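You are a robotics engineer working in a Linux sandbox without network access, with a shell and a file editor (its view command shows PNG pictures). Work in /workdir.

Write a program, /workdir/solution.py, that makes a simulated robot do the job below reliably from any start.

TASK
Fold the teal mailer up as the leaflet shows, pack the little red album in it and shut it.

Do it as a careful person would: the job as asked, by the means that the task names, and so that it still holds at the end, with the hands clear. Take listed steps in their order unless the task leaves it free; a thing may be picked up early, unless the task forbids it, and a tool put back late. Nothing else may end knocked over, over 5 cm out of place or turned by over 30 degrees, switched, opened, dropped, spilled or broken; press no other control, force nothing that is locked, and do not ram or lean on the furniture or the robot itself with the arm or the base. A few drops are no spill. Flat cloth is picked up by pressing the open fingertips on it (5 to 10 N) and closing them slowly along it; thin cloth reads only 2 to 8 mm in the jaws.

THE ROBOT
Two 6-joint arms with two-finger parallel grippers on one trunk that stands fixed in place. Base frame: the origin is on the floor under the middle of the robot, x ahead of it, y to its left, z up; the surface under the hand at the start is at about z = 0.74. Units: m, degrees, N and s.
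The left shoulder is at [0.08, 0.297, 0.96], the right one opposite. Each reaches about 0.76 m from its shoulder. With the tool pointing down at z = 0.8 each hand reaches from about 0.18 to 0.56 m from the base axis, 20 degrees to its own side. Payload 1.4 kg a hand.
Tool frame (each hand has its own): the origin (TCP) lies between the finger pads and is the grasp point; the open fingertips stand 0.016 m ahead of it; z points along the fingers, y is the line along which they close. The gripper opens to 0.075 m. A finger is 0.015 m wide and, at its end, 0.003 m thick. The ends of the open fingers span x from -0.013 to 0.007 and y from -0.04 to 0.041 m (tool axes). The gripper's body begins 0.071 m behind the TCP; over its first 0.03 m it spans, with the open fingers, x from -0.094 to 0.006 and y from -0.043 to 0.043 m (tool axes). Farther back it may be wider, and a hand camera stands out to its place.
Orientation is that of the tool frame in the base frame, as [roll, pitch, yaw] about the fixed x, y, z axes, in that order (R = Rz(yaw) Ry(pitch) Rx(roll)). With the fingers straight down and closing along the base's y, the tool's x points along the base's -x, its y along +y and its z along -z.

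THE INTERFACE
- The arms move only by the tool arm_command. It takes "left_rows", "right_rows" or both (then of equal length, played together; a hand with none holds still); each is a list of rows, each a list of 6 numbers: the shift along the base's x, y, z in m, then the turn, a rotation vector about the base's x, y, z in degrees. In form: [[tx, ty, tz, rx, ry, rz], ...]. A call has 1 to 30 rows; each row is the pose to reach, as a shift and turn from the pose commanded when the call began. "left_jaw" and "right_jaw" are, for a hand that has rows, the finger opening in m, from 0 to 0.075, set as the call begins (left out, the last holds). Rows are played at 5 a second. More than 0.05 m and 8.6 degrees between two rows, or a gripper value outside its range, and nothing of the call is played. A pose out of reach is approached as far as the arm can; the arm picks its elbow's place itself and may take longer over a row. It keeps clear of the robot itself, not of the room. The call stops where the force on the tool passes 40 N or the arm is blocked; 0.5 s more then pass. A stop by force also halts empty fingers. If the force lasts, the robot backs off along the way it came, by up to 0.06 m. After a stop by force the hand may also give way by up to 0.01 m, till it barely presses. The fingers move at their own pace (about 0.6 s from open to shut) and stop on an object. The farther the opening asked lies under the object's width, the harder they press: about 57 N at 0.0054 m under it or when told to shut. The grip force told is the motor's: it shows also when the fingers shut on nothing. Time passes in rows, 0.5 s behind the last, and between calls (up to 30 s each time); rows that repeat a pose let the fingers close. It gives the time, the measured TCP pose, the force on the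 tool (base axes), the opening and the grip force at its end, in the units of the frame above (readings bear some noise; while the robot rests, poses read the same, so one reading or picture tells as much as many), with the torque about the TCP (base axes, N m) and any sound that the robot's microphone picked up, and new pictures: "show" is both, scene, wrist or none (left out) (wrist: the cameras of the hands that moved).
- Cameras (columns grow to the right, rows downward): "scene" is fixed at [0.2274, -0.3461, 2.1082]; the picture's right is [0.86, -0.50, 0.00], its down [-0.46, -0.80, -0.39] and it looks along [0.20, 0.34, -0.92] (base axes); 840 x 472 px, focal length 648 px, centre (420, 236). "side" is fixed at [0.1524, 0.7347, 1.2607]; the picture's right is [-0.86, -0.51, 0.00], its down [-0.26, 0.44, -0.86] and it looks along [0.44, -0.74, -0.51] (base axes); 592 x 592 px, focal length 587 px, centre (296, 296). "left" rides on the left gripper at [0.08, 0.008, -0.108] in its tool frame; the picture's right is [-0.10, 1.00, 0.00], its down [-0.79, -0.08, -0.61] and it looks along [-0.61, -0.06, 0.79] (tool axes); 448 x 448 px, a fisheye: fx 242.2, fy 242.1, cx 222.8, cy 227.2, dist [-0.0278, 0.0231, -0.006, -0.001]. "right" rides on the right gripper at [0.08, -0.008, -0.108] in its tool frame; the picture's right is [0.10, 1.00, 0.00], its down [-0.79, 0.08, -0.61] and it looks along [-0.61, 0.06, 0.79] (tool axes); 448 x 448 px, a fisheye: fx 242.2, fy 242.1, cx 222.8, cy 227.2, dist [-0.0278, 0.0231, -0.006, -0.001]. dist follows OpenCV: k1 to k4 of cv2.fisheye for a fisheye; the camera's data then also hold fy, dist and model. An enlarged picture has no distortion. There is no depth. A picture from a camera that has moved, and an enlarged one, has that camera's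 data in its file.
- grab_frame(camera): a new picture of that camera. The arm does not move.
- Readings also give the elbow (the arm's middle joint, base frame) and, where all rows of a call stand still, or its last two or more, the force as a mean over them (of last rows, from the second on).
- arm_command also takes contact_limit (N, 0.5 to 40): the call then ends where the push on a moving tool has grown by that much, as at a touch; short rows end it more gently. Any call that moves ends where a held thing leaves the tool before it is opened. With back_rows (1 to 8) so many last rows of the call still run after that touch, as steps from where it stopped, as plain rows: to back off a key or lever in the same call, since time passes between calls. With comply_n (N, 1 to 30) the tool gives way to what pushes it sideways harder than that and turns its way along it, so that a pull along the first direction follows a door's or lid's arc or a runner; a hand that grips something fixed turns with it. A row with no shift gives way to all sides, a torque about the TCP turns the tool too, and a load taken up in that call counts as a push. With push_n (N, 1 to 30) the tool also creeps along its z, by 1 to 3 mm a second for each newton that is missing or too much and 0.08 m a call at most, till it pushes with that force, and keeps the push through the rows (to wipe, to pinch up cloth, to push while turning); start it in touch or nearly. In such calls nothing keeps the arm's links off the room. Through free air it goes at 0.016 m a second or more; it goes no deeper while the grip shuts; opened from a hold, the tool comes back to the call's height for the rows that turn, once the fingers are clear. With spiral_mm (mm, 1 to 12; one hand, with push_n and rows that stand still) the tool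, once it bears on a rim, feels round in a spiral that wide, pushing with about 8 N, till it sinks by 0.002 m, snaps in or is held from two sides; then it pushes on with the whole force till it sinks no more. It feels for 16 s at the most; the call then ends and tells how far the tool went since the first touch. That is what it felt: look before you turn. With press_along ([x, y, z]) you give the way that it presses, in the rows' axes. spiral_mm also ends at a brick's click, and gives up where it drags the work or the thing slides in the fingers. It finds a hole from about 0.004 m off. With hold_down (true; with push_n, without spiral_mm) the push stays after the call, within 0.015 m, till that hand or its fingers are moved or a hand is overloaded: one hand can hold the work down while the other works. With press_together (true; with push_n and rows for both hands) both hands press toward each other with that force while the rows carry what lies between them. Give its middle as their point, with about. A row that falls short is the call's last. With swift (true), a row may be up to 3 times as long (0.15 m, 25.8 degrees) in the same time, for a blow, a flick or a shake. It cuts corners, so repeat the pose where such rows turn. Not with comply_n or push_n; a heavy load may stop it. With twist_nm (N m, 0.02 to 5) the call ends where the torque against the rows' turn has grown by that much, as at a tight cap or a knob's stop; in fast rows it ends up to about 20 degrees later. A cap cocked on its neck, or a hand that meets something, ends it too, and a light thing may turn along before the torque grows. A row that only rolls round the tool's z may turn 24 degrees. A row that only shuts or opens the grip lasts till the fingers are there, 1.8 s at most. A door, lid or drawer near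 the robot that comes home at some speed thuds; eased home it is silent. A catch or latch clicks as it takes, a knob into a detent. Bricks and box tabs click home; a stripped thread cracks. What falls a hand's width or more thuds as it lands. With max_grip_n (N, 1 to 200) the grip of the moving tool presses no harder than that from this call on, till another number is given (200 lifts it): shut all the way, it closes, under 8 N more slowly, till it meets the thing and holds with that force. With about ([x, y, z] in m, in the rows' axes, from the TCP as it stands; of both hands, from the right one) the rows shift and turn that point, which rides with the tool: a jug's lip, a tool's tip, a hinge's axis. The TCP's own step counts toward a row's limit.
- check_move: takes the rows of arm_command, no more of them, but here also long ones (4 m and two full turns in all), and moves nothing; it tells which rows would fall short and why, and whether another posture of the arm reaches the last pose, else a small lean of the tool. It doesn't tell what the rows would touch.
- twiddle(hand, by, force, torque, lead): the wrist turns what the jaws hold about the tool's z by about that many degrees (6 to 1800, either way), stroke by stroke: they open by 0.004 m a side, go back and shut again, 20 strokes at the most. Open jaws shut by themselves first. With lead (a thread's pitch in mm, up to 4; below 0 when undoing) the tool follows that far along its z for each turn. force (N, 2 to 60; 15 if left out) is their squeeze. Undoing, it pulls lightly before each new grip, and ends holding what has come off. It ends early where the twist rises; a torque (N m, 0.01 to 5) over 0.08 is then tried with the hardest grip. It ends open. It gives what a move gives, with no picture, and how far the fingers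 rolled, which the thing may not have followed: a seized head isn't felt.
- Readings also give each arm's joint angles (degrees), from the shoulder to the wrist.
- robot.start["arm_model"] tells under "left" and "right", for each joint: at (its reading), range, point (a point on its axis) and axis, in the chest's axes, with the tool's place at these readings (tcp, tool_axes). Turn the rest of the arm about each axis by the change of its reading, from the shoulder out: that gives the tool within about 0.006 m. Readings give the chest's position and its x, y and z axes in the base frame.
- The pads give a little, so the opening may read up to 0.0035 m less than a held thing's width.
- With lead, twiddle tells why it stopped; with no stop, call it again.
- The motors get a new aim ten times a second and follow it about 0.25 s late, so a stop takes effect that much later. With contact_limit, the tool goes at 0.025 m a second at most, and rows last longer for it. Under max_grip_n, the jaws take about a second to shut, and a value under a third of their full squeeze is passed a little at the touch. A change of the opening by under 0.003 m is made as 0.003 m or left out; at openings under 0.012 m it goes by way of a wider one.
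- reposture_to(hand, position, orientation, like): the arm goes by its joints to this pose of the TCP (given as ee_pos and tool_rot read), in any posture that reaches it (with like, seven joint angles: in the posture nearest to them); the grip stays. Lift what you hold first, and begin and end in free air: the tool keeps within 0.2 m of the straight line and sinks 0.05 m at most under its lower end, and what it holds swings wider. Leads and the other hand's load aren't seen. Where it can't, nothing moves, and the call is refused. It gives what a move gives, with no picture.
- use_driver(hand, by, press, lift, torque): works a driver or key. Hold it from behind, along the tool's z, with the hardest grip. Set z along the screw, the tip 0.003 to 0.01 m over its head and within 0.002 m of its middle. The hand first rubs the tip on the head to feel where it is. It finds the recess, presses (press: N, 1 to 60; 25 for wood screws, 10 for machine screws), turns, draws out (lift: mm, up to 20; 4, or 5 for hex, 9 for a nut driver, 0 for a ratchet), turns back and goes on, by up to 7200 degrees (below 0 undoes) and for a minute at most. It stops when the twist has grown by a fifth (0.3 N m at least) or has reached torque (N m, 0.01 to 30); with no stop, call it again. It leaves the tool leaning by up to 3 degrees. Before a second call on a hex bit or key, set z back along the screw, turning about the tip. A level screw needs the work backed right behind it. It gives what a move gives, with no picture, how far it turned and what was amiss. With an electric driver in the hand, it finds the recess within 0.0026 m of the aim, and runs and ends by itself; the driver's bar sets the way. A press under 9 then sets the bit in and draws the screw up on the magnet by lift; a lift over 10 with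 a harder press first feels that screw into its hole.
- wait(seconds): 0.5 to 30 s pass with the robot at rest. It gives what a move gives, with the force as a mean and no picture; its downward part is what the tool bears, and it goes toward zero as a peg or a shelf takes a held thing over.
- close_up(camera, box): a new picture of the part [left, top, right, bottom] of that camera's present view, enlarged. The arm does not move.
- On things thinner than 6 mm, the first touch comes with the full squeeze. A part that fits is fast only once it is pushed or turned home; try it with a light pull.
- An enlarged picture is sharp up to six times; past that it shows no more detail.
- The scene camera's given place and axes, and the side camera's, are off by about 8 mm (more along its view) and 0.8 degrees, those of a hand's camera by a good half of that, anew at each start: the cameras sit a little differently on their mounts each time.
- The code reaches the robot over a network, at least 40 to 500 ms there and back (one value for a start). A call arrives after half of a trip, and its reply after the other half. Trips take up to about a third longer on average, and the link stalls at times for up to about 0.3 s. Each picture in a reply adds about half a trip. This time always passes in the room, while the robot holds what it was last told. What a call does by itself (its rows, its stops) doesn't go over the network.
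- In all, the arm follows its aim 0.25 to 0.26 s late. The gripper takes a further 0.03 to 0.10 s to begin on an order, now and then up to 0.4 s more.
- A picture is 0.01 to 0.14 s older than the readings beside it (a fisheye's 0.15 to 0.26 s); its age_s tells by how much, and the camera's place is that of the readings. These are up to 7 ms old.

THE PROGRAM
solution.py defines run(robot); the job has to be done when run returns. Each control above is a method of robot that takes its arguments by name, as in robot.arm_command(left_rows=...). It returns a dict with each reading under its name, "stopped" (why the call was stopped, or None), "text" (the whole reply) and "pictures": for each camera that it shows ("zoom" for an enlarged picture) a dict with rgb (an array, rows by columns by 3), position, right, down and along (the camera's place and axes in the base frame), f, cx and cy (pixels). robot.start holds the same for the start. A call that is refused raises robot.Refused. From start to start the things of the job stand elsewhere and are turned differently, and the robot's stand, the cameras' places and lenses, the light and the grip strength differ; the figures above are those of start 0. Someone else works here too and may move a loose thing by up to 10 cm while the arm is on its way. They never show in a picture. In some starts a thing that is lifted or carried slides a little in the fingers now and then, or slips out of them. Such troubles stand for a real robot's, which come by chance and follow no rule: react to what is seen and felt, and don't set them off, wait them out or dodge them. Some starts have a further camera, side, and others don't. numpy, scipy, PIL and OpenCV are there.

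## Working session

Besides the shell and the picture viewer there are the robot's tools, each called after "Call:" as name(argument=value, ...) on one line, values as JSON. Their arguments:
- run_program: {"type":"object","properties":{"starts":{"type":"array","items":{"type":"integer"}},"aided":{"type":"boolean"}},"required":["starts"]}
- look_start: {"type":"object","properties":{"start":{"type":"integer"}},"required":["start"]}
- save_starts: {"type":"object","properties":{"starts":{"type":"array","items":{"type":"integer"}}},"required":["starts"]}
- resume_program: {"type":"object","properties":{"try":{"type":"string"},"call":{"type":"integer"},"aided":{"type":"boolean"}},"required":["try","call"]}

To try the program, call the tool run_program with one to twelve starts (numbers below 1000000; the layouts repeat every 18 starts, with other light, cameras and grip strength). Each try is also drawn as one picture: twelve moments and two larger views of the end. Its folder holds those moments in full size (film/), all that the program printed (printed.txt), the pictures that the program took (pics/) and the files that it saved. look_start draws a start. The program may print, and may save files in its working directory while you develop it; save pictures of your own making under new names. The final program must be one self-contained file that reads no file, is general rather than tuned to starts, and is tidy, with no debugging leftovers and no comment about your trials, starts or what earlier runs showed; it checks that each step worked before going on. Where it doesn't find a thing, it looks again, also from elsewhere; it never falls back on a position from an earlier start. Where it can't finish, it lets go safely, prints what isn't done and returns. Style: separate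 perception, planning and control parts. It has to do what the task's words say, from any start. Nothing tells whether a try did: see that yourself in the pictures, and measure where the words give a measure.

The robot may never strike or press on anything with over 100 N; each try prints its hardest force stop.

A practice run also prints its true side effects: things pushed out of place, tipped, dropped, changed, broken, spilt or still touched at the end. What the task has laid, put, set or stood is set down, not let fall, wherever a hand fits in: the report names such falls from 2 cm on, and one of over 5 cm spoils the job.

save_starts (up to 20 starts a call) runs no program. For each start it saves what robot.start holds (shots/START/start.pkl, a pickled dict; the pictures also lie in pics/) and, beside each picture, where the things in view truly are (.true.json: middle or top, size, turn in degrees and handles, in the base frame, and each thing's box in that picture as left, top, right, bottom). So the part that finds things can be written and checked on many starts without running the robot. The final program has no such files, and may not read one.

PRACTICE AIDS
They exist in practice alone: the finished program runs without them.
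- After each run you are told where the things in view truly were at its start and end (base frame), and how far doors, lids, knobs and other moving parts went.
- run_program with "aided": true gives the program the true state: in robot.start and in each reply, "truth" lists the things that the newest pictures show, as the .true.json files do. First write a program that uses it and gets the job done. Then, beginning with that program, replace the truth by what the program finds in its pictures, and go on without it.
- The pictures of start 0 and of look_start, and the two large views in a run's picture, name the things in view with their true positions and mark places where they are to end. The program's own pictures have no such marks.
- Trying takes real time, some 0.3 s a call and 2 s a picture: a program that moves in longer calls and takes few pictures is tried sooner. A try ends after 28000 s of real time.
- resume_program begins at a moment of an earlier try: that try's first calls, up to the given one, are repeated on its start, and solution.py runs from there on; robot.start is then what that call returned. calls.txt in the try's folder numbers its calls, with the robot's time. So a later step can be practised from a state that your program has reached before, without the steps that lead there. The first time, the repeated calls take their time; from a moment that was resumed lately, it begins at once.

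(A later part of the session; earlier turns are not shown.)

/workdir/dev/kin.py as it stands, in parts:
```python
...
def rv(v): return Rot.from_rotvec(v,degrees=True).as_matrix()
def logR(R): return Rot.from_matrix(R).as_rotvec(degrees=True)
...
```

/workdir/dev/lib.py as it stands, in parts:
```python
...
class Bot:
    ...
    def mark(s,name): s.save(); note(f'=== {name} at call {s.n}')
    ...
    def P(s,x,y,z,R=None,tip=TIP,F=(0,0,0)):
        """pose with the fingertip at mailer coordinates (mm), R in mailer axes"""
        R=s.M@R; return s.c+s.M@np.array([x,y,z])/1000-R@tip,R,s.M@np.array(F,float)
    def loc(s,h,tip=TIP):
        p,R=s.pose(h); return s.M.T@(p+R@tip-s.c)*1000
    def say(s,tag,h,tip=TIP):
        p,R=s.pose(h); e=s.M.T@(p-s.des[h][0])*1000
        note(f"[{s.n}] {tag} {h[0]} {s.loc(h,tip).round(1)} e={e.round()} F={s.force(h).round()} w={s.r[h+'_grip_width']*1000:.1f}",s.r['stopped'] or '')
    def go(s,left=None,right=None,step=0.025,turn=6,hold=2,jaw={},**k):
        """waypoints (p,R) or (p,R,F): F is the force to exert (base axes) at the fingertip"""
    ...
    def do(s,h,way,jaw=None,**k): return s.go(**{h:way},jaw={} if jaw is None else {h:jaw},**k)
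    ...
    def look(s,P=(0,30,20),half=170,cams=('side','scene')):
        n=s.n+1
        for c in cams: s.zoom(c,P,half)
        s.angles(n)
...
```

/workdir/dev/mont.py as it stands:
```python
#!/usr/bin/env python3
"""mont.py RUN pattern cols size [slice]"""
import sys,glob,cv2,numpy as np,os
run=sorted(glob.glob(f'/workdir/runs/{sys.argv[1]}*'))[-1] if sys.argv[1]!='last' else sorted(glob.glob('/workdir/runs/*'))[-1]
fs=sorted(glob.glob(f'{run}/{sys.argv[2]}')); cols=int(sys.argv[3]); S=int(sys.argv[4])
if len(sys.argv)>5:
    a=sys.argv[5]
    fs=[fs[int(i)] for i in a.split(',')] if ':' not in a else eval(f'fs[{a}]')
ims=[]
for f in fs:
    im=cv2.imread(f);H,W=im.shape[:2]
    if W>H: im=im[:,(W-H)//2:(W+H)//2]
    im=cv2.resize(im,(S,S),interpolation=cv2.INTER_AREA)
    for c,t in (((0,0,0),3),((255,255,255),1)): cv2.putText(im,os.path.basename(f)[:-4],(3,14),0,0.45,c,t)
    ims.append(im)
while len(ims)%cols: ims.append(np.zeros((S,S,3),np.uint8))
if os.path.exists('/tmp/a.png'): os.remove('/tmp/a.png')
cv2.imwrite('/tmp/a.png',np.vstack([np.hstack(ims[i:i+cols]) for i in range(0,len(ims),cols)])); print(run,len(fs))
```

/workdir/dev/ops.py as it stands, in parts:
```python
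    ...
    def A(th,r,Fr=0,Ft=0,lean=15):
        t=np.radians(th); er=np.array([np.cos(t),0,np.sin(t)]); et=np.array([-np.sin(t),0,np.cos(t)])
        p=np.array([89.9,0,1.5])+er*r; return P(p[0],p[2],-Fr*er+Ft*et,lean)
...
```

```bash
cd /workdir; ls; cat solution.py; cat dev/lib.py; cat dev/ops.py; cat dev/box.py
```

```text
dev
pics
runs
shots
solution.py
start0
import sys; sys.path.insert(0,'/workdir/dev')
from ops import *
def run(robot):
    b=Bot(robot,('022_start14',5))
    ear_lift(b)
import numpy as np, pickle, copy
from kin import *
import box
np.set_printoptions(precision=4,suppress=True,linewidth=200)
HANDS=('left','right'); SIDE=dict(left=-1,right=1); OTHER=dict(left='right',right='left')
PLAY=np.array([0.25,1.3,0.85,0.55,0.42,0.45])
KP=np.array([80,80,80,10,10,10.])
TIP=np.array([-0.002,0,0.0155])
LOG=open('notes.txt','a')
def note(*a): print(*a,file=LOG,flush=True)
def tool(lean,toward,xdir):
    """fingers down, leaning by `lean` deg so that they point toward azimuth `toward`; tool x along azimuth xdir before leaning"""
    d=Rz(toward)[:,0]; return rv(np.cross(d,[0,0,1.])*lean)@frame([0,0,-1],Rz(xdir)[:,0])
def mtool(h,lean,toward,xdir):
    """as tool for the right hand, mirrored for the left"""
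    return tool(lean,toward,xdir) if h=='right' else tool(lean,180-toward,180-xdir)
ab=lambda k:''.join(w[0] for w in k.split())
KEEP=('cmd','des','ff','truth','c','yaw','M','shape','jaw','mem')
class Bot:
    def __init__(s,robot,state=None):
        s.robot=robot; s.r=robot.start; s.truth={}; s.log=[]; s.n=0; s.shape={}; s.mem={}; s.quiet=False
        s.cams={k:{a:b for a,b in v.items() if a!='rgb'}|{'size':v['rgb'].shape[:2]} for k,v in robot.start.get('pictures',{}).items()}
        s.cmd={h:s.pose(h) for h in HANDS}; s.des=dict(s.cmd); s.ff={h:np.zeros(3) for h in HANDS}; s.jaw={h:0.075 for h in HANDS}
        s.take(s.r)
        if state:
            L,s.cams=pickle.load(open(f'/workdir/runs/{state[0]}/log.pkl','rb'))
            s.log=L=[e for e in L if e['n']<=state[1]]; s.n=state[1]
            for k in KEEP: setattr(s,k,copy.deepcopy(L[-1][k]))
            s.r=[x for x in L if 'left_ee_pos' in x['r']][-1]['r']
        else: s.mailer()
    def take(s,r):
        if 'left_ee_pos' in r: s.r=r
        for t in r.get('truth',[]) or []:
            s.truth[t['name'].replace('teal mailer ','')]=dict(t,n=s.n)
        return r
    def call(s,name,**k):
        s.n+=1
        r=s.take(getattr(s.robot,name)(**k))
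        if r.get('stopped') and name=='arm_command':
            for h in HANDS:
                if h+'_rows' in k: s.cmd[h]=s.pose(h); s.des[h]=s.pose(h); s.ff[h]=np.zeros(3)
        s.log.append(dict(n=s.n,name=name,r={a:b for a,b in r.items() if a not in('pictures','truth')})); s.save()
        return r
    def save(s):
        s.log[-1].update({k:copy.deepcopy(getattr(s,k)) for k in KEEP}); pickle.dump((s.log,s.cams),open('log.pkl','wb'))
    def mark(s,name): s.save(); note(f'=== {name} at call {s.n}')
    def pose(s,h): return np.array(s.r[h+'_ee_pos']),rpy(s.r[h+'_tool_rot'])
    def force(s,h): return s.M.T@np.array(s.r[h+'_contact_force'])
    def mailer(s):
        m=s.truth['teal mailer']; s.place(m['centre'],m['yaw'])
    def place(s,c,yaw): s.c=np.array([*c[:2],0.74]); s.yaw=yaw; s.M=Rz(yaw)
    def P(s,x,y,z,R=None,tip=TIP,F=(0,0,0)):
        """pose with the fingertip at mailer coordinates (mm), R in mailer axes"""
        R=s.M@R; return s.c+s.M@np.array([x,y,z])/1000-R@tip,R,s.M@np.array(F,float)
    def loc(s,h,tip=TIP):
        p,R=s.pose(h); return s.M.T@(p+R@tip-s.c)*1000
    def say(s,tag,h,tip=TIP):
        p,R=s.pose(h); e=s.M.T@(p-s.des[h][0])*1000
        note(f"[{s.n}] {tag} {h[0]} {s.loc(h,tip).round(1)} e={e.round()} F={s.force(h).round()} w={s.r[h+'_grip_width']*1000:.1f}",s.r['stopped'] or '')
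    def go(s,left=None,right=None,step=0.025,turn=6,hold=2,jaw={},**k):
        """waypoints (p,R) or (p,R,F): F is the force to exert (base axes) at the fingertip"""
        full=lambda w:(w[0],w[1],np.asarray(w[2],float) if len(w)>2 else np.zeros(3))
        paths={h:[full(x) for x in (w if isinstance(w,list) else [w])] for h,w in (('left',left),('right',right)) if w is not None}
        for h in jaw: paths.setdefault(h,[(*s.des[h],s.ff[h])]); s.jaw[h]=jaw[h]
        n=max(len(w) for w in paths.values()); rows={h:[] for h in paths}; cur={h:(*s.des[h],s.ff[h]) for h in paths}
        for i in range(n):
            tg={h:w[min(i,len(w)-1)] for h,w in paths.items()}
            m=max(1,int(np.ceil(max(max(np.linalg.norm(tg[h][0]-cur[h][0])/step,np.linalg.norm(logR(tg[h][1]@cur[h][1].T))/turn,np.linalg.norm(tg[h][2]-cur[h][2])/3.0) for h in paths)-1e-6)))
            for h in paths:
                v=logR(tg[h][1]@cur[h][1].T)
                rows[h]+=[(cur[h][0]+(tg[h][0]-cur[h][0])*j/m,rv(v*j/m)@cur[h][1],cur[h][2]+(tg[h][2]-cur[h][2])*j/m) for j in range(1,m+1)]
            cur=tg
        cmds={}
        for h in paths:
            rows[h]+=[rows[h][-1]]*hold
            q0=ik(h,*s.des[h]); cmds[h]=[]; sg=np.array(s.mem.get('sg'+h,np.zeros(6))); last=s.cmd[h]
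            for p,R,F in rows[h]:
                q=ik(h,p,R)
                if margin(h,p,R)<0: raise RuntimeError(f'reach {h} after call {s.n}: {(s.M.T@(p-s.c)*1000).round()} q={q}')
                d=q-q0; sg=np.where(np.abs(d)>0.02,np.sign(d),sg)
                _,_,pts,axs=fk(h,q); tau=np.cross(axs,p+R@TIP-pts)@F
                c=fk(h,q+PLAY*sg+np.degrees(tau/KP))[:2]
                dp=c[0]-last[0]; dv=logR(c[1]@last[1].T)
                c=(last[0]+dp*min(1,0.049/(np.linalg.norm(dp)+1e-9)),rv(dv*min(1,8.4/(np.linalg.norm(dv)+1e-9)))@last[1])
                cmds[h].append(c); last=c; q0=q
            s.mem['sg'+h]=sg
        N=len(next(iter(rows.values()))); show=k.pop('show',None)
        for a in range(0,N,30):
            kw=dict(k)
            for h in paths:
                p0,R0=s.cmd[h]; kw[h+'_rows']=[[float(x) for x in np.r_[p-p0,logR(R@R0.T)]] for p,R in cmds[h][a:a+30]]
                if h in jaw: kw[h+'_jaw']=jaw[h]
                s.cmd[h]=cmds[h][a:a+30][-1]; s.des[h]=rows[h][a:a+30][-1][:2]; s.ff[h]=rows[h][a:a+30][-1][2]
            s.plan={h:rows[h][a:a+30] for h in paths}
            if show and a+30>=N: kw['show']=show
            r=s.call('arm_command',**kw)
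            extra=[l for l in r['text'].split('\n') if l and not any(l.startswith(x) for x in ('time','left_','right_','chest','left joints allow','right joints allow','stops so far'))]
            if extra: note('   !',s.n,extra)
            if r['stopped']: break
        return r
    def do(s,h,way,jaw=None,**k): return s.go(**{h:way},jaw={} if jaw is None else {h:jaw},**k)
    def zoom(s,cam,P,half):
        c=s.cams[cam]; P=s.c+s.M@np.array(P)/1000; half/=1000
        d=P-c['position']; z=d@c['along']; u=c['cx']+c['f']*(d@c['right'])/z; v=c['cy']+c['f']*(d@c['down'])/z
        w=c['f']*half/z; H,W=c['size']
        return s.call('close_up',camera=cam,box=[int(max(0,u-w)),int(max(0,v-w)),int(min(W,u+w)),int(min(H,v+w))])
    def angles(s,since=None):
        m=s.truth['teal mailer']; since=s.n if since is None else since
        note('      ',' '.join(f"{ab(k)}={v['now']:.0f}" for k,v in sorted(s.truth.items()) if 'now' in v and v['n']>=since and abs(v['now'])>1.4), (s.M.T@(m['centre']-s.c)*1000).round() if m['n']>=since else '-',round(m['yaw']-s.yaw),m['tilt'])
    def look(s,P=(0,30,20),half=170,cams=('side','scene')):
        n=s.n+1
        for c in cams: s.zoom(c,P,half)
        s.angles(n)
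    def wrist(s,h,half=70,c=(223,195)):
        s.call('close_up',camera=h,box=[c[0]-half,c[1]-half,c[0]+half,c[1]+half]); s.angles()
from lib import *
WORK=(np.array([0.38,0.07]),-80.)
def drag(b):
    spots={'left':(-125,-20),'right':(115,-40)}
    R={h:b.M@mtool(h,25,160,-60) for h in HANDS}
    def pose(h,z,c,yaw,F):
        p=np.array([*c,0.74])+Rz(yaw)@np.array([*spots[h],z])/1000
        out=np.degrees(np.arctan2(*(p-BASE[h])[1::-1])); R=tool(20,out,out+180)
        return p-R@TIP,R,np.array(F,float)
    c,yaw=b.c[:2].copy(),b.yaw
    b.go(**{h:pose(h,70,c,yaw,(0,0,0)) for h in HANDS},jaw=dict(left=0,right=0))
    b.go(**{h:[pose(h,3,c,yaw,(0,0,0)),pose(h,3,c,yaw,(0,0,-8))] for h in HANDS},step=0.012)
    for h in HANDS: b.say('press',h)
    n=int(max(np.linalg.norm(WORK[0]-c)/0.02,abs(WORK[1]-yaw)/8))+1
    way={}
    for h in HANDS:
        ps=[pose(h,3,c+(WORK[0]-c)*t,yaw+(WORK[1]-yaw)*t,(0,0,-8)) for t in np.linspace(0,1,n+1)]
        way[h]=[(p[0],p[1],p[2]+3.5*unit((p[0]-o[0])*[1,1,0])) for o,p in zip(ps,ps[1:])]
    b.place(*WORK); b.go(**way,step=0.01)
    for h in HANDS: b.say('dragged',h)
    b.go(**{h:[pose(h,3,*WORK,(0,0,-4)),pose(h,60,*WORK,(0,0,0))] for h in HANDS},step=0.012)
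    b.look(cams=('scene',)); b.mailer(); b.mark('drag')
def press(b,h,x,y,R,F=14,z=3):
    b.do(h,b.P(x,y,z+45,R),jaw=0.0); b.do(h,[b.P(x,y,z,R),b.P(x,y,z,R,F=(0,0,-F))],step=0.012); b.mem['hold'+h]=(x,y,z,R); b.say('hold',h)
def unpress(b,h,up=45):
    x,y,z,R=b.mem['hold'+h]; b.do(h,[b.P(x,y,z,R),b.P(x,y,z+up,R)],step=0.015)

def ear_lift(b):
    h='left'; s=-1; W=0.045; tip=np.array([-0.002,-s*W/2,0.016]); RH=mtool('right',40,165,-15)
    P=lambda x,z,F=(0,0,0),lean=15:b.P(s*x,-80,z,mtool(h,lean,180,-90),tip,(s*F[0],F[1],F[2]))
    def A(th,r,Fr=0,Ft=0,lean=15):
        t=np.radians(th); er=np.array([np.cos(t),0,np.sin(t)]); et=np.array([-np.sin(t),0,np.cos(t)])
        p=np.array([89.9,0,1.5])+er*r; return P(p[0],p[2],-Fr*er+Ft*et,lean)
    look=lambda:b.look((-125,-80,15),45,('side',))
    b.go(right=b.P(-10,-20,50,RH),left=P(154,45),jaw=dict(right=0,left=W))
    b.go(right=[b.P(-10,-20,3,RH)],left=[P(154,-2)],step=0.01); b.say('stand',h,tip)
    b.go(right=b.P(-10,-20,3,RH,F=(0,0,-12))); b.say('hold','right'); b.mem['holdright']=(-10,-20,3,RH)
    for x,f in ((147,2),(143,4),(143,5)):
        b.do(h,P(x,-2,(-f,0,-1)),step=0.004); b.say('load',h,tip)
    look()
    r=s*b.loc(h,tip)[0]-89.9
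    b.do(h,[A(0,r,4),A(15,r,4,0.5,20)],step=0.005); b.say('lift',h,tip); look()
    b.do(h,[A(30,r,3.5,0.5,25),A(45,r,3,0.5,30)],step=0.005); b.say('lift',h,tip); look()
    b.do(h,[A(55,r,2,0.5,30),A(50,r,0,0,30),A(35,r+25,0,0,30)],step=0.008); b.say('off',h,tip); look()
    b.mark('ear_lift')
import numpy as np, cv2
from kin import *
def _arc(cx,cy,r,a0,a1,n=5): return [(cx+r*np.cos(t),cy+r*np.sin(t)) for t in np.radians(np.linspace(a0,a1,n))]
PANELS={'base':(None,None,None,[(-93.2,-59),(93.2,-59),(93.2,59),(-93.2,59)]),
 'fw':('base',(0,-59),(0,-1),[(-90,-59),(-90,-111.3)]+_arc(0,-111.3,10,180,0,7)+[(90,-111.3),(90,-59)]),
 'bw':('base',(0,59),(0,1),[(-90,59),(90,59),(90,112.3),(-90,112.3)]),
 'l':('bw',(0,112.3),(0,1),[(-82,112.3),(82,112.3),(82,226.7),(-82,226.7)]),
 'tf':('l',(0,226.7),(0,1),[(-77.5,226.7),(77.5,226.7)]+_arc(57.5,253,20,0,90)+_arc(-57.5,253,20,90,180))}
for n,s in (('r',1),('l',-1)):
    m=lambda pts,t=1:[(s*x,t*y) for x,y in pts]
    ear=[(89.9,61.5),(141,61.5),(145,65),(145,93),(120,108),(89.9,109.5)]
    PANELS[n+'fe']=('fw',(s*89.9,0),(s,0),m(ear,-1)); PANELS[n+'be']=('bw',(s*89.9,0),(s,0),m(ear))
    PANELS[n+'lw']=('l',(s*82,0),(s,0),m([(82,115),(95,119.5),(110,135),(126,165),(126,204),(82,219)]))
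    PANELS[n+'ow']=('base',(s*93.2,0),(s,0),m([(93.2,-59.5),(146.4,-59.5),(146.4,59.5),(93.2,59.5)]))
    PANELS[n+'wt']=(n+'ow',(s*146.4,0),(s,0),m([(146.4,-56.3),(153.1,-56.3),(153.1,56.3),(146.4,56.3)]))
    PANELS[n+'iw']=(n+'wt',(s*153.1,0),(s,0),m([(153.1,-56),(204.5,-53),(204.5,-40),(207.7,-39),(207.7,-23),(204.5,-22),(204.5,22),(207.7,23),(207.7,39),(204.5,40),(204.5,53),(153.1,56)]))
def frames(ang):
    T={'base':(np.eye(3),np.zeros(3))}
    for k,(par,pt,out,_) in PANELS.items():
        if par is None: continue
        Rp,tp=T[par]; o=np.array([*pt,1.5]); R=rv(np.cross([*out,0],[0,0,1.])*ang.get(k,0)); T[k]=(Rp@R,tp+Rp@(o-R@o))
    return T
def at(ang,k,p): R,t=frames(ang)[k]; return R@np.array(p,float)+t
_G={}
for k,v in PANELS.items():
    poly=np.array(v[3],'f4'); lo,hi=poly.min(0),poly.max(0)
    g=[(x,y,1.5) for x in np.arange(lo[0],hi[0],5) for y in np.arange(lo[1],hi[1],5) if cv2.pointPolygonTest(poly,(float(x),float(y)),False)>=0]
    for a,b in zip(poly,np.roll(poly,-1,0)): g+=[(*(a+(b-a)*t),1.5) for t in np.linspace(0,1,int(np.linalg.norm(b-a)/5)+2)]
    _G[k]=np.array(g)
def cloud(ang): T=frames(ang); return {k:_G[k]@T[k][0].T+T[k][1] for k in PANELS}
```

```bash
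cd /workdir; cat dev/kin.py dev/geom.py dev/dry.py dev/show.sh; ls dev; ls tries 2>/dev/null | tail -5
```

```text
import numpy as np
from scipy.spatial.transform import Rotation as Rot
def rpy(a): return Rot.from_euler('xyz',a,degrees=True).as_matrix()
def rv(v): return Rot.from_rotvec(v,degrees=True).as_matrix()
def logR(R): return Rot.from_matrix(R).as_rotvec(degrees=True)
def unit(v): v=np.asarray(v,float); return v/np.linalg.norm(v)
class Model:
    def __init__(s,m,chest=(0,0,0.96)):
        idx=[0,1,3,4,5,6]
        s.at=np.array(m['at'])[idx]; s.rng=np.array(m['range'])[idx]
        s.pt=np.array(m['point'])[idx]+chest; s.ax=np.array([unit(m['axis'][i]) for i in idx])
        s.tcp=np.array(m['tcp'])+chest
        U,_,V=np.linalg.svd(np.array(m['tool_axes']).T); s.R=U@V
    def fk(s,q,all=False):
        R=np.eye(3);t=np.zeros(3);pts=[];axs=[]
        for i in range(6):
            pts.append(R@s.pt[i]+t);axs.append(R@s.ax[i])
            Ri=rv(s.ax[i]*(q[i]-s.at[i]))
            t=t+R@(s.pt[i]-Ri@s.pt[i]);R=R@Ri
        if all: return R@s.tcp+t,R@s.R,np.array(pts),np.array(axs)
        return R@s.tcp+t,R@s.R

BASE={'left':np.array([0.06,0.3,0.96]),'right':np.array([0.06,-0.3,0.96])}
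LIM=np.array([[-140,140],[-88,118],[2,175],[-88,88],[-88,88],[-118,118.]])
def Rz(a): return rv([0,0,a])
def ik(hand,p,R):
    """azimuth, shoulder, elbow, wrist pitch, wrist yaw, roll; None if too far"""
    W=p-R@np.array([0.044,0,0.1662])-BASE[hand]
    psi=np.arctan2(W[1],W[0]); c,s=np.cos(psi),np.sin(psi)
    A=np.array([[c,s,0],[-s,c,0],[0,0,1]]); Rr=A@R; z=Rr[:,2]
    beta=np.arcsin(np.clip(z[1],-1,1)); phi=np.arctan2(z[0],z[2])%(2*np.pi)
    r=np.hypot(W[0],W[1])-0.02-0.0741*np.sin(phi); h=W[2]-0.0741*np.cos(phi)
    D=np.hypot(r,h); L1,L2=0.264,0.2522
    ce=(D*D-L1*L1-L2*L2)/(2*L1*L2)
    if ce>1: return None
    e=np.arccos(max(ce,-1)); q2=np.arctan2(r,h)-np.arctan2(L2*np.sin(e),L1+L2*np.cos(e))
    q4=e+np.radians(13.76); q5=phi-q2-q4
    x0=np.array([np.cos(phi),0,-np.sin(phi)]); y0=np.cross(z,x0)
    roll=np.arctan2(Rr[:,0]@y0,Rr[:,0]@x0)
    return np.degrees([psi,q2,q4,q5,beta,roll])
def margin(hand,p,R):
    q=ik(hand,p,R)
    if q is None: return -99.
    m=np.minimum(q-LIM[:,0],LIM[:,1]-q); m[2]=min(q[2]-30,LIM[2,1]-q[2])
    return m.min()
def fk(hand,q):
    """returns tcp, R, joint points, joint axes"""
    psi,q2,q4,q5,b,ro=np.radians(q)
    c,s=np.cos(psi),np.sin(psi); A=np.array([[c,-s,0],[s,c,0],[0,0,1]])
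    d=lambda a:np.array([np.sin(a),0,np.cos(a)])
    S=np.array([0.02,0,0]);E=S+0.264*d(q2);P=E+0.2522*d(q2+q4-np.radians(13.76));phi=q2+q4+q5
    W=P+0.0741*d(phi); Y=np.array([0,1.,0]); z=d(phi)*np.cos(b)+Y*np.sin(b)
    x0=np.array([np.cos(phi),0,-np.sin(phi)]); y0=np.cross(z,x0)
    x=x0*np.cos(ro)+y0*np.sin(ro); R=np.array([x,np.cross(z,x),z]).T
    p=W+R@np.array([0.044,0,0.1662])
    pts=np.array([[0,0,0],S,E,P,W,W])@A.T+BASE[hand]
    axs=np.array([[0,0,1],Y,Y,Y,-x0,z])@A.T
    return A@p+BASE[hand],A@R,pts,axs
def frame(z,xhint):
    z=unit(z); x=unit(np.asarray(xhint,float)-z*(z@np.asarray(xhint,float))); return np.array([x,np.cross(z,x),z]).T
import numpy as np
from kin import *
from scipy.spatial import cKDTree
def hexa(A,B,d=0.006):
    """surface points of a frustum between two rectangles (x0,x1,y0,y1,z)"""
    A=np.array(A);B=np.array(B);out=[]
    n=max(2,int(abs(A[4]-B[4])/d)+2)
    for i,t in enumerate(np.linspace(0,1,n)):
        x0,x1,y0,y1,z=A+(B-A)*t
        xs=np.linspace(x0,x1,int(abs(x1-x0)/d)+2);ys=np.linspace(y0,y1,int(abs(y1-y0)/d)+2)
        G=np.array([(x,y,z) for a,x in enumerate(xs) for c,y in enumerate(ys) if i in(0,n-1) or a in(0,len(xs)-1) or c in(0,len(ys)-1)]);out.append(G)
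    return np.vstack(out)
def tube(a,b,r,d=0.01):
    a=np.array(a,float);b=np.array(b,float);F=frame(b-a,[0.3,0.5,0.8]);n=max(6,int(6.28*r/d))
    ring=np.array([[np.cos(t),np.sin(t),0] for t in np.linspace(0,6.283,n,endpoint=False)])@F.T
    return np.vstack([a+(b-a)*t+ring*r for t in np.linspace(0,1,int(np.linalg.norm(b-a)/d)+2)]+[a+ring*r/2,b+ring*r/2])
FINGER=np.vstack([hexa((-.008,.005,0,.0025,.016),(-.035,.006,0,.011,-.02),.004),hexa((-.035,.006,0,.011,-.02),(-.06,.006,0,.026,-.048)),hexa((-.06,.006,0,.026,-.048),(-.094,.006,0,.026,-.058)),hexa((-.094,.006,0,.026,-.058),(-.094,.006,0,.026,-.075))])
BODY=np.vstack([hexa((-.094,.006,-.043,.043,-.071),(-.094,.006,-.043,.043,-.095)),tube((-.044,0,-.09),(-.044,0,-.195),.03),hexa((.07,.098,-.02,.02,-.10),(.07,.098,-.02,.02,-.13)),tube((-.015,0,-.14),(.08,0,-.12),.007),hexa((-.095,-.07,-.012,.012,-.095),(-.095,-.07,-.012,.012,-.125))])
def hand_points(h,p,R,w,arm=True):
    f=FINGER+[0,w/2,0]; P=np.vstack([f,f*[1,-1,1],BODY])@R.T+p
    q=ik(h,p,R)
    if q is None or not arm: return P
    _,_,pts,axs=fk(h,q); W=pts[4];o=-axs[4]*-1
    return np.vstack([P,tube(W+o*0.02,W+o*0.085,.032),tube(pts[3]+o*0.04,W+o*0.04,.035),tube(pts[3]-axs[3]*.035,pts[3]+axs[3]*.035,.035),tube(pts[2],pts[3],.035,.015)])
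def gap(A,B): return cKDTree(A).query(B,distance_upper_bound=0.1)[0].min()
def platform_gap(P):
    d=np.maximum(np.maximum([-0.1,-0.39,0.85]-P,P-[0.135,0.39,0.895]),0); return np.linalg.norm(d,axis=1).min()
#!/usr/bin/env python3
import sys,os,pickle,json,glob,numpy as np
os.makedirs('/tmp/dry',exist_ok=True); os.chdir('/tmp/dry')
if os.path.exists('notes.txt'): os.remove('notes.txt')
sys.path.insert(0,'/workdir'); sys.path.insert(0,'/workdir/dev')
import lib,box; from lib import *; from geom import *
st=sys.argv[1]
class Fake:
    class Refused(Exception): pass
    dry=True
    def __init__(s):
        s.start=pickle.load(open(f'/workdir/shots/{st}/start.pkl','rb'))
        s.start['truth']=[t for f in glob.glob(f'/workdir/shots/{st}/pics/*.true.json') for t in json.load(open(f))['things']]
    def rep(s):
        b=BOT[0]; r=dict(b.r,stopped=None,text='',truth=[dict(b.truth['teal mailer'],centre=list(b.c),yaw=b.yaw)])
        for h in HANDS: r[h+'_ee_pos']=list(b.des[h][0]); r[h+'_tool_rot']=list(Rot.from_matrix(b.des[h][1]).as_euler('xyz',degrees=True))
        return r
    def arm_command(s,**k):
        b=BOT[0]; r=s.rep(); prev={h:b.pose(h) for h in HANDS}; worst=[9,9,99,9]; near={}
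        for h in HANDS:
            if h+'_jaw' in k: r[h+'_grip_width']=k[h+'_jaw']
        n=len(k.get('left_rows') or k.get('right_rows'))
        for i in sorted(set(list(range(0,n,2))+[n-1])):
            P={}; shape=b.shape(b) if callable(b.shape) else b.shape
            for h in HANDS:
                p,R=prev[h]
                if h+'_rows' in k: p,R=b.plan[h][i][:2]
                P[h]=hand_points(h,p,R,r[h+'_grip_width']); worst[1]=min(worst[1],platform_gap(P[h][:-300])); worst[2]=min(worst[2],margin(h,p,R))
                L=(P[h]-p)@R; worst[3]=min(worst[3],P[h][L[:,2]<-0.015][:,2].min()-0.74)
                if i==n-1 or not b.mem.get('moving'):
                    T=cKDTree((P[h][L[:,2]<-0.025]-b.c)@b.M*1000)
                    for name,pts in box.cloud(shape).items():
                        d=T.query(pts,distance_upper_bound=7)[0].min()
                        if d<7: near[h[0]+':'+name]=round(min(d,near.get(h[0]+':'+name,9)))
            worst[0]=min(worst[0],gap(P['left'],P['right']))
        out=[f'{t} {v:.0f}' for t,v,lim in (('hands',worst[0]*1000,15),('platform',worst[1]*1000,15),('joint',worst[2],6),('table',worst[3]*1000,6)) if v<lim]
        if out or near: print(f'call {b.n}:',*out,near or '')
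        return r
    def __getattr__(s,n): return lambda **k:s.rep()
BOT=[]; init=Bot.__init__
def ini(s,*a,**k): BOT.append(s); init(s,*a,**k)
Bot.__init__=ini
import solution
try: solution.run(Fake()); print('dry ok',BOT[0].n,'calls')
except RuntimeError as e: print('FAIL',e)
#!/bin/bash
cat $(ls -d /workdir/runs/* | tail -1)/notes.txt | cut -c1-220 | tail -${N:-70}; [ -n "$1" ] && /workdir/dev/mont.py last 'pics/*zoom.png' "$@"; true
__pycache__
box.py
dry.py
geom.py
kin.py
lag.py
lib.py
mont.py
ops.py
rect.py
rect2.py
rect3.py
show.sh
```

Call:
resume_program(try="022_start14", call=5, aided=true)

```text
start 14: the program ran to its end; ended at 32 s after 13 calls; force stops 0; side effects: swap box is still touched; picture: runs/023_start14/film.png
truly, at the start (base frame, m): teal mailer middle [0.43, 0.047, 0.741], turned -79.0 degrees; little red album middle [0.632, -0.148, 0.751], turned -163.0 degrees; teal mailer inside top [0.434, 0.048, 0.743], turned -79.0 degrees; teal mailer left front ear middle [0.326, 0.145, 0.741], turned to -0.0 degrees (shut 90.0, open 0.0); teal mailer front wall middle [0.347, 0.031, 0.741], turned to 0.0 degrees (shut 90.0, open 0.0); teal mailer left outer wall middle [0.408, 0.165, 0.741], turned to -0.0 degrees (shut 90.0, open 0.0); teal mailer left wall top middle [0.402, 0.194, 0.741], turned to 0.0 degrees (shut 90.0, open 0.0); teal mailer left inner wall middle [0.397, 0.223, 0.741], turned to 0.0 degrees (shut 90.0, open 0.0); teal mailer right front ear middle [0.369, -0.083, 0.741], turned to -0.0 degrees (shut 90.0, open 0.0); teal mailer left back ear middle [0.491, 0.177, 0.741], turned to 0.0 degrees (shut 90.0, open 0.0); teal mailer back wall middle [0.515, 0.063, 0.741], turned to -0.0 degrees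 (shut 90.0, open 0.0); teal mailer right outer wall middle [0.453, -0.071, 0.741], turned to -0.0 degrees (shut 90.0, open 0.0); teal mailer right wall top middle [0.458, -0.1, 0.741], turned to 0.0 degrees (shut 90.0, open 0.0); teal mailer right back ear middle [0.535, -0.051, 0.741], turned to 0.0 degrees (shut 90.0, open 0.0); teal mailer right inner wall middle [0.464, -0.129, 0.741], turned to 0.0 degrees (shut 90.0, open 0.0); teal mailer left lid wing middle [0.579, 0.178, 0.741], turned to 0.0 degrees (shut 90.0, open 0.0)
truly, at the end (base frame, m): teal mailer middle [0.391, 0.067, 0.741], turned -80.0 degrees; little red album middle [0.632, -0.148, 0.751], turned -163.0 degrees; teal mailer inside top [0.395, 0.067, 0.743], turned -80.0 degrees; teal mailer front wall middle [0.307, 0.052, 0.742], turned to 0.1 degrees (shut 90.0, open 0.0); teal mailer left front ear middle [0.289, 0.167, 0.742], turned to 1.3 degrees (shut 90.0, open 0.0); teal mailer back wall middle [0.476, 0.081, 0.741], turned to -0.0 degrees (shut 90.0, open 0.0); teal mailer left wall top middle [0.366, 0.214, 0.742], turned to 0.5 degrees (shut 90.0, open 0.0); teal mailer left inner wall middle [0.361, 0.243, 0.742], turned to -0.0 degrees (shut 90.0, open 0.0); teal mailer left outer wall middle [0.371, 0.185, 0.742], turned to 0.1 degrees (shut 90.0, open 0.0); teal mailer right outer wall middle [0.412, -0.051, 0.741], turned to 0.0 degrees (shut 90.0, open 0.0); teal mailer right front ear middle [0.328, -0.062, 0.742], turned to 0.0 degrees (shut 90.0, open 0.0); teal mailer right wall top middle [0.417, -0.081, 0.742], turned to 0.2 degrees (shut 90.0, open 0.0); teal mailer right back ear middle [0.494, -0.033, 0.742], turned to 0.0 degrees (shut 90.0, open 0.0); teal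 mailer left back ear middle [0.455, 0.195, 0.742], turned to 0.0 degrees (shut 90.0, open 0.0); teal mailer right inner wall middle [0.422, -0.11, 0.742], turned to -0.0 degrees (shut 90.0, open 0.0); teal mailer lid middle [0.558, 0.096, 0.742], turned to 0.0 degrees (shut 90.0, open 0.0)
truly, parts that move: teal mailer left front ear turns from 90 (shut) to 0 (open) degrees: -0 at the start, -0 to 1.3 on the way, 1.3 at the end; teal mailer front wall turns from 90 (shut) to 0 (open) degrees: 0 at the start, 0 to 0.1 on the way, 0.1 at the end; teal mailer left outer wall turns from 90 (shut) to 0 (open) degrees: -0 at the start, -0.1 to 0.1 on the way, 0.1 at the end; teal mailer left wall top turns from 90 (shut) to 0 (open) degrees: 0 at the start, 0 to 0.5 on the way, 0.5 at the end; teal mailer left inner wall turns from 90 (shut) to 0 (open) degrees: 0 at the start, 0 to 0 on the way, -0 at the end; teal mailer right front ear turns from 90 (shut) to 0 (open) degrees: -0 at the start, -0 to -0 on the way, 0 at the end; teal mailer left back ear turns from 90 (shut) to 0 (open) degrees: 0 at the start, 0 to 0 on the way, 0 at the end; teal mailer back wall turns from 90 (shut) to 0 (open) degrees: -0 at the start, -0 to -0 on the way, -0 at the end
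```

View /workdir/start0/pics/000_scene.png

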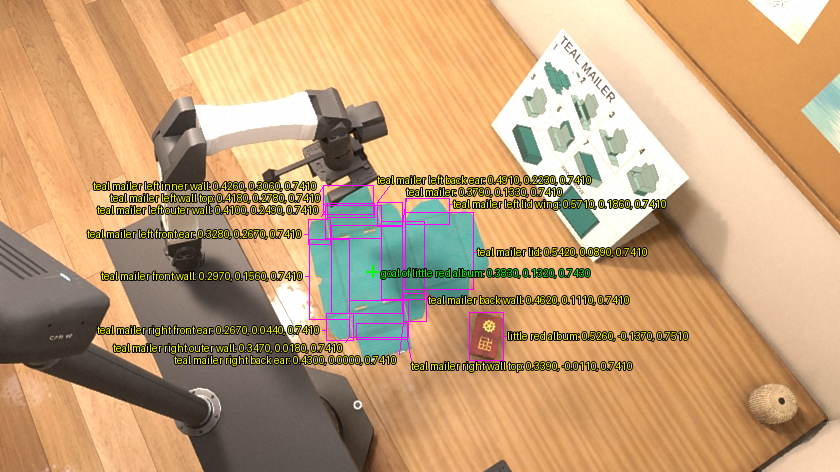

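```bash
cd /workdir; dev/show.sh 4 300
```

```text
[7] stand l [-158.3  -89.1   -0.7] e=[-4. -8.  1.] F=[-1.  0.  9.] w=44.6 
[8] hold r [ -5.9 -22.4   2.6] e=[ 4. -2. -0.] F=[ 3. -3. 17.] w=0.0 
[9] load l [-156.5  -89.1   -0.5] e=[-9. -8.  1.] F=[-6. -2. 10.] w=45.1 
[10] load l [-155.5  -88.8   -0.5] e=[-12.  -8.   1.] F=[-9. -2. 12.] w=45.3 
[11] load l [-155.2  -88.7   -0.5] e=[-11.  -8.   1.] F=[-10.  -1.  10.] w=45.3 
        [-2.  1.  1.] 0 0
[13] lift l [-137.8  -74.7   24.2] e=[14.  5.  7.] F=[ 1.  2. -0.] w=44.6 
        [-2.  1.  1.] 0 0
[15] lift l [-132.1  -80.    49.2] e=[ 4. -0.  2.] F=[ 1.  2. -1.] w=44.6 
        [-2.  1.  1.] 0 0
[17] off l [-164.7  -81.    53.1] e=[-1. -1. -0.] F=[ 1.  1. -0.] w=44.6 
        [-2.  1.  1.] 0 0
=== ear_lift at call 18
/workdir/runs/023_start14 5
```

View /tmp/a.png

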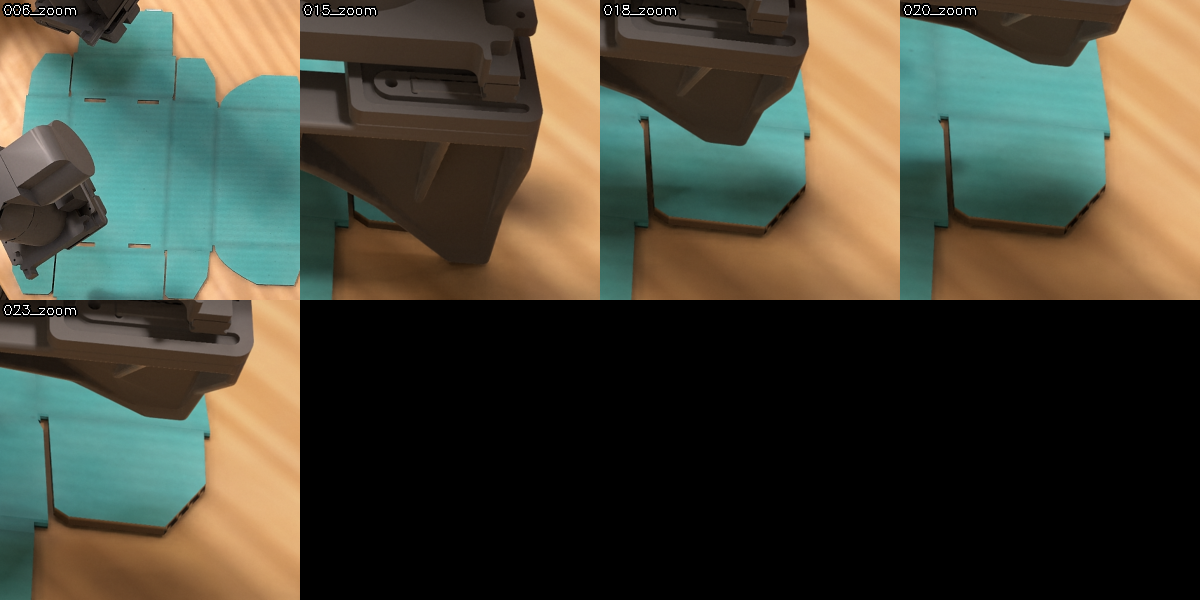

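```bash
cd /workdir; python3 - <<'E'
import re
s=open('dev/lib.py').read()
s=s.replace("def go(s,left=None,right=None,step=0.025,turn=6,hold=2,jaw={},**k):","def go(s,left=None,right=None,step=0.025,turn=6,hold=2,jaw={},ramp=0,**k):")
s=s.replace("""            s.mem['sg'+h]=sg
""","""            s.mem['sg'+h]=sg
            if ramp:
                (p0,R0),(p1,R1)=s.cmd[h],cmds[h][-1]; v=logR(R1@R0.T)
                cmds[h]=[(p0+(p1-p0)*t,rv(v*t)@R0) for t in np.linspace(0,1,ramp+1)[1:]]+[cmds[h][-1]]*hold; rows[h]=[rows[h][-1]]*len(cmds[h])
""")
s=s.replace("rows[h]+=[rows[h][-1]]*hold","rows[h]+=[rows[h][-1]]*(hold+3*bool(ramp))")
open('dev/lib.py','w').write(s)
s=open('dev/ops.py').read()
a=s.index("    for x,f in ((147,2)"); 
s=s[:a]+"""    b.do(h,P(145,-2,(-5,0,0)),step=0.004); b.say('load',h,tip)
    for z in (1,3,5):
        b.do(h,P(145,z,(-5,0,0)),ramp=10); b.say('ramp',h,tip)
    look()
    r=s*b.loc(h,tip)[0]-89.9
    b.do(h,[A(15,r,4,0.5,20)],step=0.003); b.say('lift',h,tip); look()
    b.do(h,[A(30,r,3.5,0.5,25),A(45,r,3,0.5,30)],step=0.005); b.say('lift',h,tip); look()
    b.do(h,[A(55,r,2,0.5,30),A(50,r,0,0,30),A(35,r+25,0,0,30)],step=0.008); b.say('off',h,tip); look()
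    b.mark('ear_lift')
"""
open('dev/ops.py','w').write(s)
E
dev/dry.py 14
```

```text
dry ok 19 calls
```

Call:
resume_program(try="022_start14", call=5, aided=true)

```text
start 14: the program ran to its end; ended at 38 s after 14 calls; force stops 0; side effects: swap box is still touched; picture: runs/024_start14/film.png
truly, at the start (base frame, m): teal mailer middle [0.43, 0.047, 0.741], turned -79.0 degrees; little red album middle [0.632, -0.148, 0.751], turned -163.0 degrees; teal mailer inside top [0.434, 0.048, 0.743], turned -79.0 degrees; teal mailer left front ear middle [0.326, 0.145, 0.741], turned to -0.0 degrees (shut 90.0, open 0.0); teal mailer front wall middle [0.347, 0.031, 0.741], turned to 0.0 degrees (shut 90.0, open 0.0); teal mailer left outer wall middle [0.408, 0.165, 0.741], turned to -0.0 degrees (shut 90.0, open 0.0); teal mailer left wall top middle [0.402, 0.194, 0.741], turned to 0.0 degrees (shut 90.0, open 0.0); teal mailer left inner wall middle [0.397, 0.223, 0.741], turned to 0.0 degrees (shut 90.0, open 0.0); teal mailer right front ear middle [0.369, -0.083, 0.741], turned to -0.0 degrees (shut 90.0, open 0.0); teal mailer left back ear middle [0.491, 0.177, 0.741], turned to 0.0 degrees (shut 90.0, open 0.0); teal mailer back wall middle [0.515, 0.063, 0.741], turned to -0.0 degrees (shut 90.0, open 0.0); teal mailer right outer wall middle [0.453, -0.071, 0.741], turned to -0.0 degrees (shut 90.0, open 0.0); teal mailer right wall top middle [0.458, -0.1, 0.741], turned to 0.0 degrees (shut 90.0, open 0.0); teal mailer right back ear middle [0.535, -0.051, 0.741], turned to 0.0 degrees (shut 90.0, open 0.0); teal mailer right inner wall middle [0.464, -0.129, 0.741], turned to 0.0 degrees (shut 90.0, open 0.0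); teal mailer left lid wing middle [0.579, 0.178, 0.741], turned to 0.0 degrees (shut 90.0, open 0.0)
truly, at the end (base frame, m): teal mailer middle [0.392, 0.067, 0.741], turned -80.0 degrees; little red album middle [0.632, -0.148, 0.751], turned -163.0 degrees; teal mailer inside top [0.396, 0.067, 0.743], turned -80.0 degrees; teal mailer front wall middle [0.308, 0.052, 0.741], turned to 0.0 degrees (shut 90.0, open 0.0); teal mailer left front ear middle [0.289, 0.166, 0.743], turned to 4.2 degrees (shut 90.0, open 0.0); teal mailer back wall middle [0.476, 0.081, 0.741], turned to 0.0 degrees (shut 90.0, open 0.0); teal mailer left wall top middle [0.366, 0.214, 0.742], turned to 0.5 degrees (shut 90.0, open 0.0); teal mailer left outer wall middle [0.371, 0.185, 0.742], turned to 0.1 degrees (shut 90.0, open 0.0); teal mailer left inner wall middle [0.361, 0.243, 0.742], turned to -0.0 degrees (shut 90.0, open 0.0); teal mailer right outer wall middle [0.412, -0.051, 0.742], turned to 0.0 degrees (shut 90.0, open 0.0); teal mailer right front ear middle [0.329, -0.062, 0.742], turned to 0.0 degrees (shut 90.0, open 0.0); teal mailer right wall top middle [0.417, -0.081, 0.742], turned to 0.2 degrees (shut 90.0, open 0.0); teal mailer right back ear middle [0.495, -0.033, 0.742], turned to 0.1 degrees (shut 90.0, open 0.0); teal mailer left back ear middle [0.455, 0.195, 0.742], turned to 0.0 degrees (shut 90.0, open 0.0); teal mailer right inner wall middle [0.422, -0.11, 0.742], turned to -0.0 degrees (shut 90.0, open 0.0); teal mailer lid middle [0.559, 0.096, 0.742], turned to -0.0 degrees (shut 90.0, open 0.0)
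truly, parts that move: teal mailer left front ear turns from 90 (shut) to 0 (open) degrees: -0 at the start, -0 to 18.2 on the way, 4.2 at the end; teal mailer front wall turns from 90 (shut) to 0 (open) degrees: 0 at the start, 0 to 0.1 on the way, 0 at the end; teal mailer left outer wall turns from 90 (shut) to 0 (open) degrees: -0 at the start, -0.1 to 0.2 on the way, 0.1 at the end; teal mailer left wall top turns from 90 (shut) to 0 (open) degrees: 0 at the start, 0 to 0.5 on the way, 0.5 at the end; teal mailer left inner wall turns from 90 (shut) to 0 (open) degrees: 0 at the start, 0 to 0 on the way, -0 at the end; teal mailer right front ear turns from 90 (shut) to 0 (open) degrees: -0 at the start, -0 to -0 on the way, 0 at the end; teal mailer left back ear turns from 90 (shut) to 0 (open) degrees: 0 at the start, 0 to 0 on the way, 0 at the end; teal mailer back wall turns from 90 (shut) to 0 (open) degrees: -0 at the start, -0 to -0 on the way, 0 at the end
```

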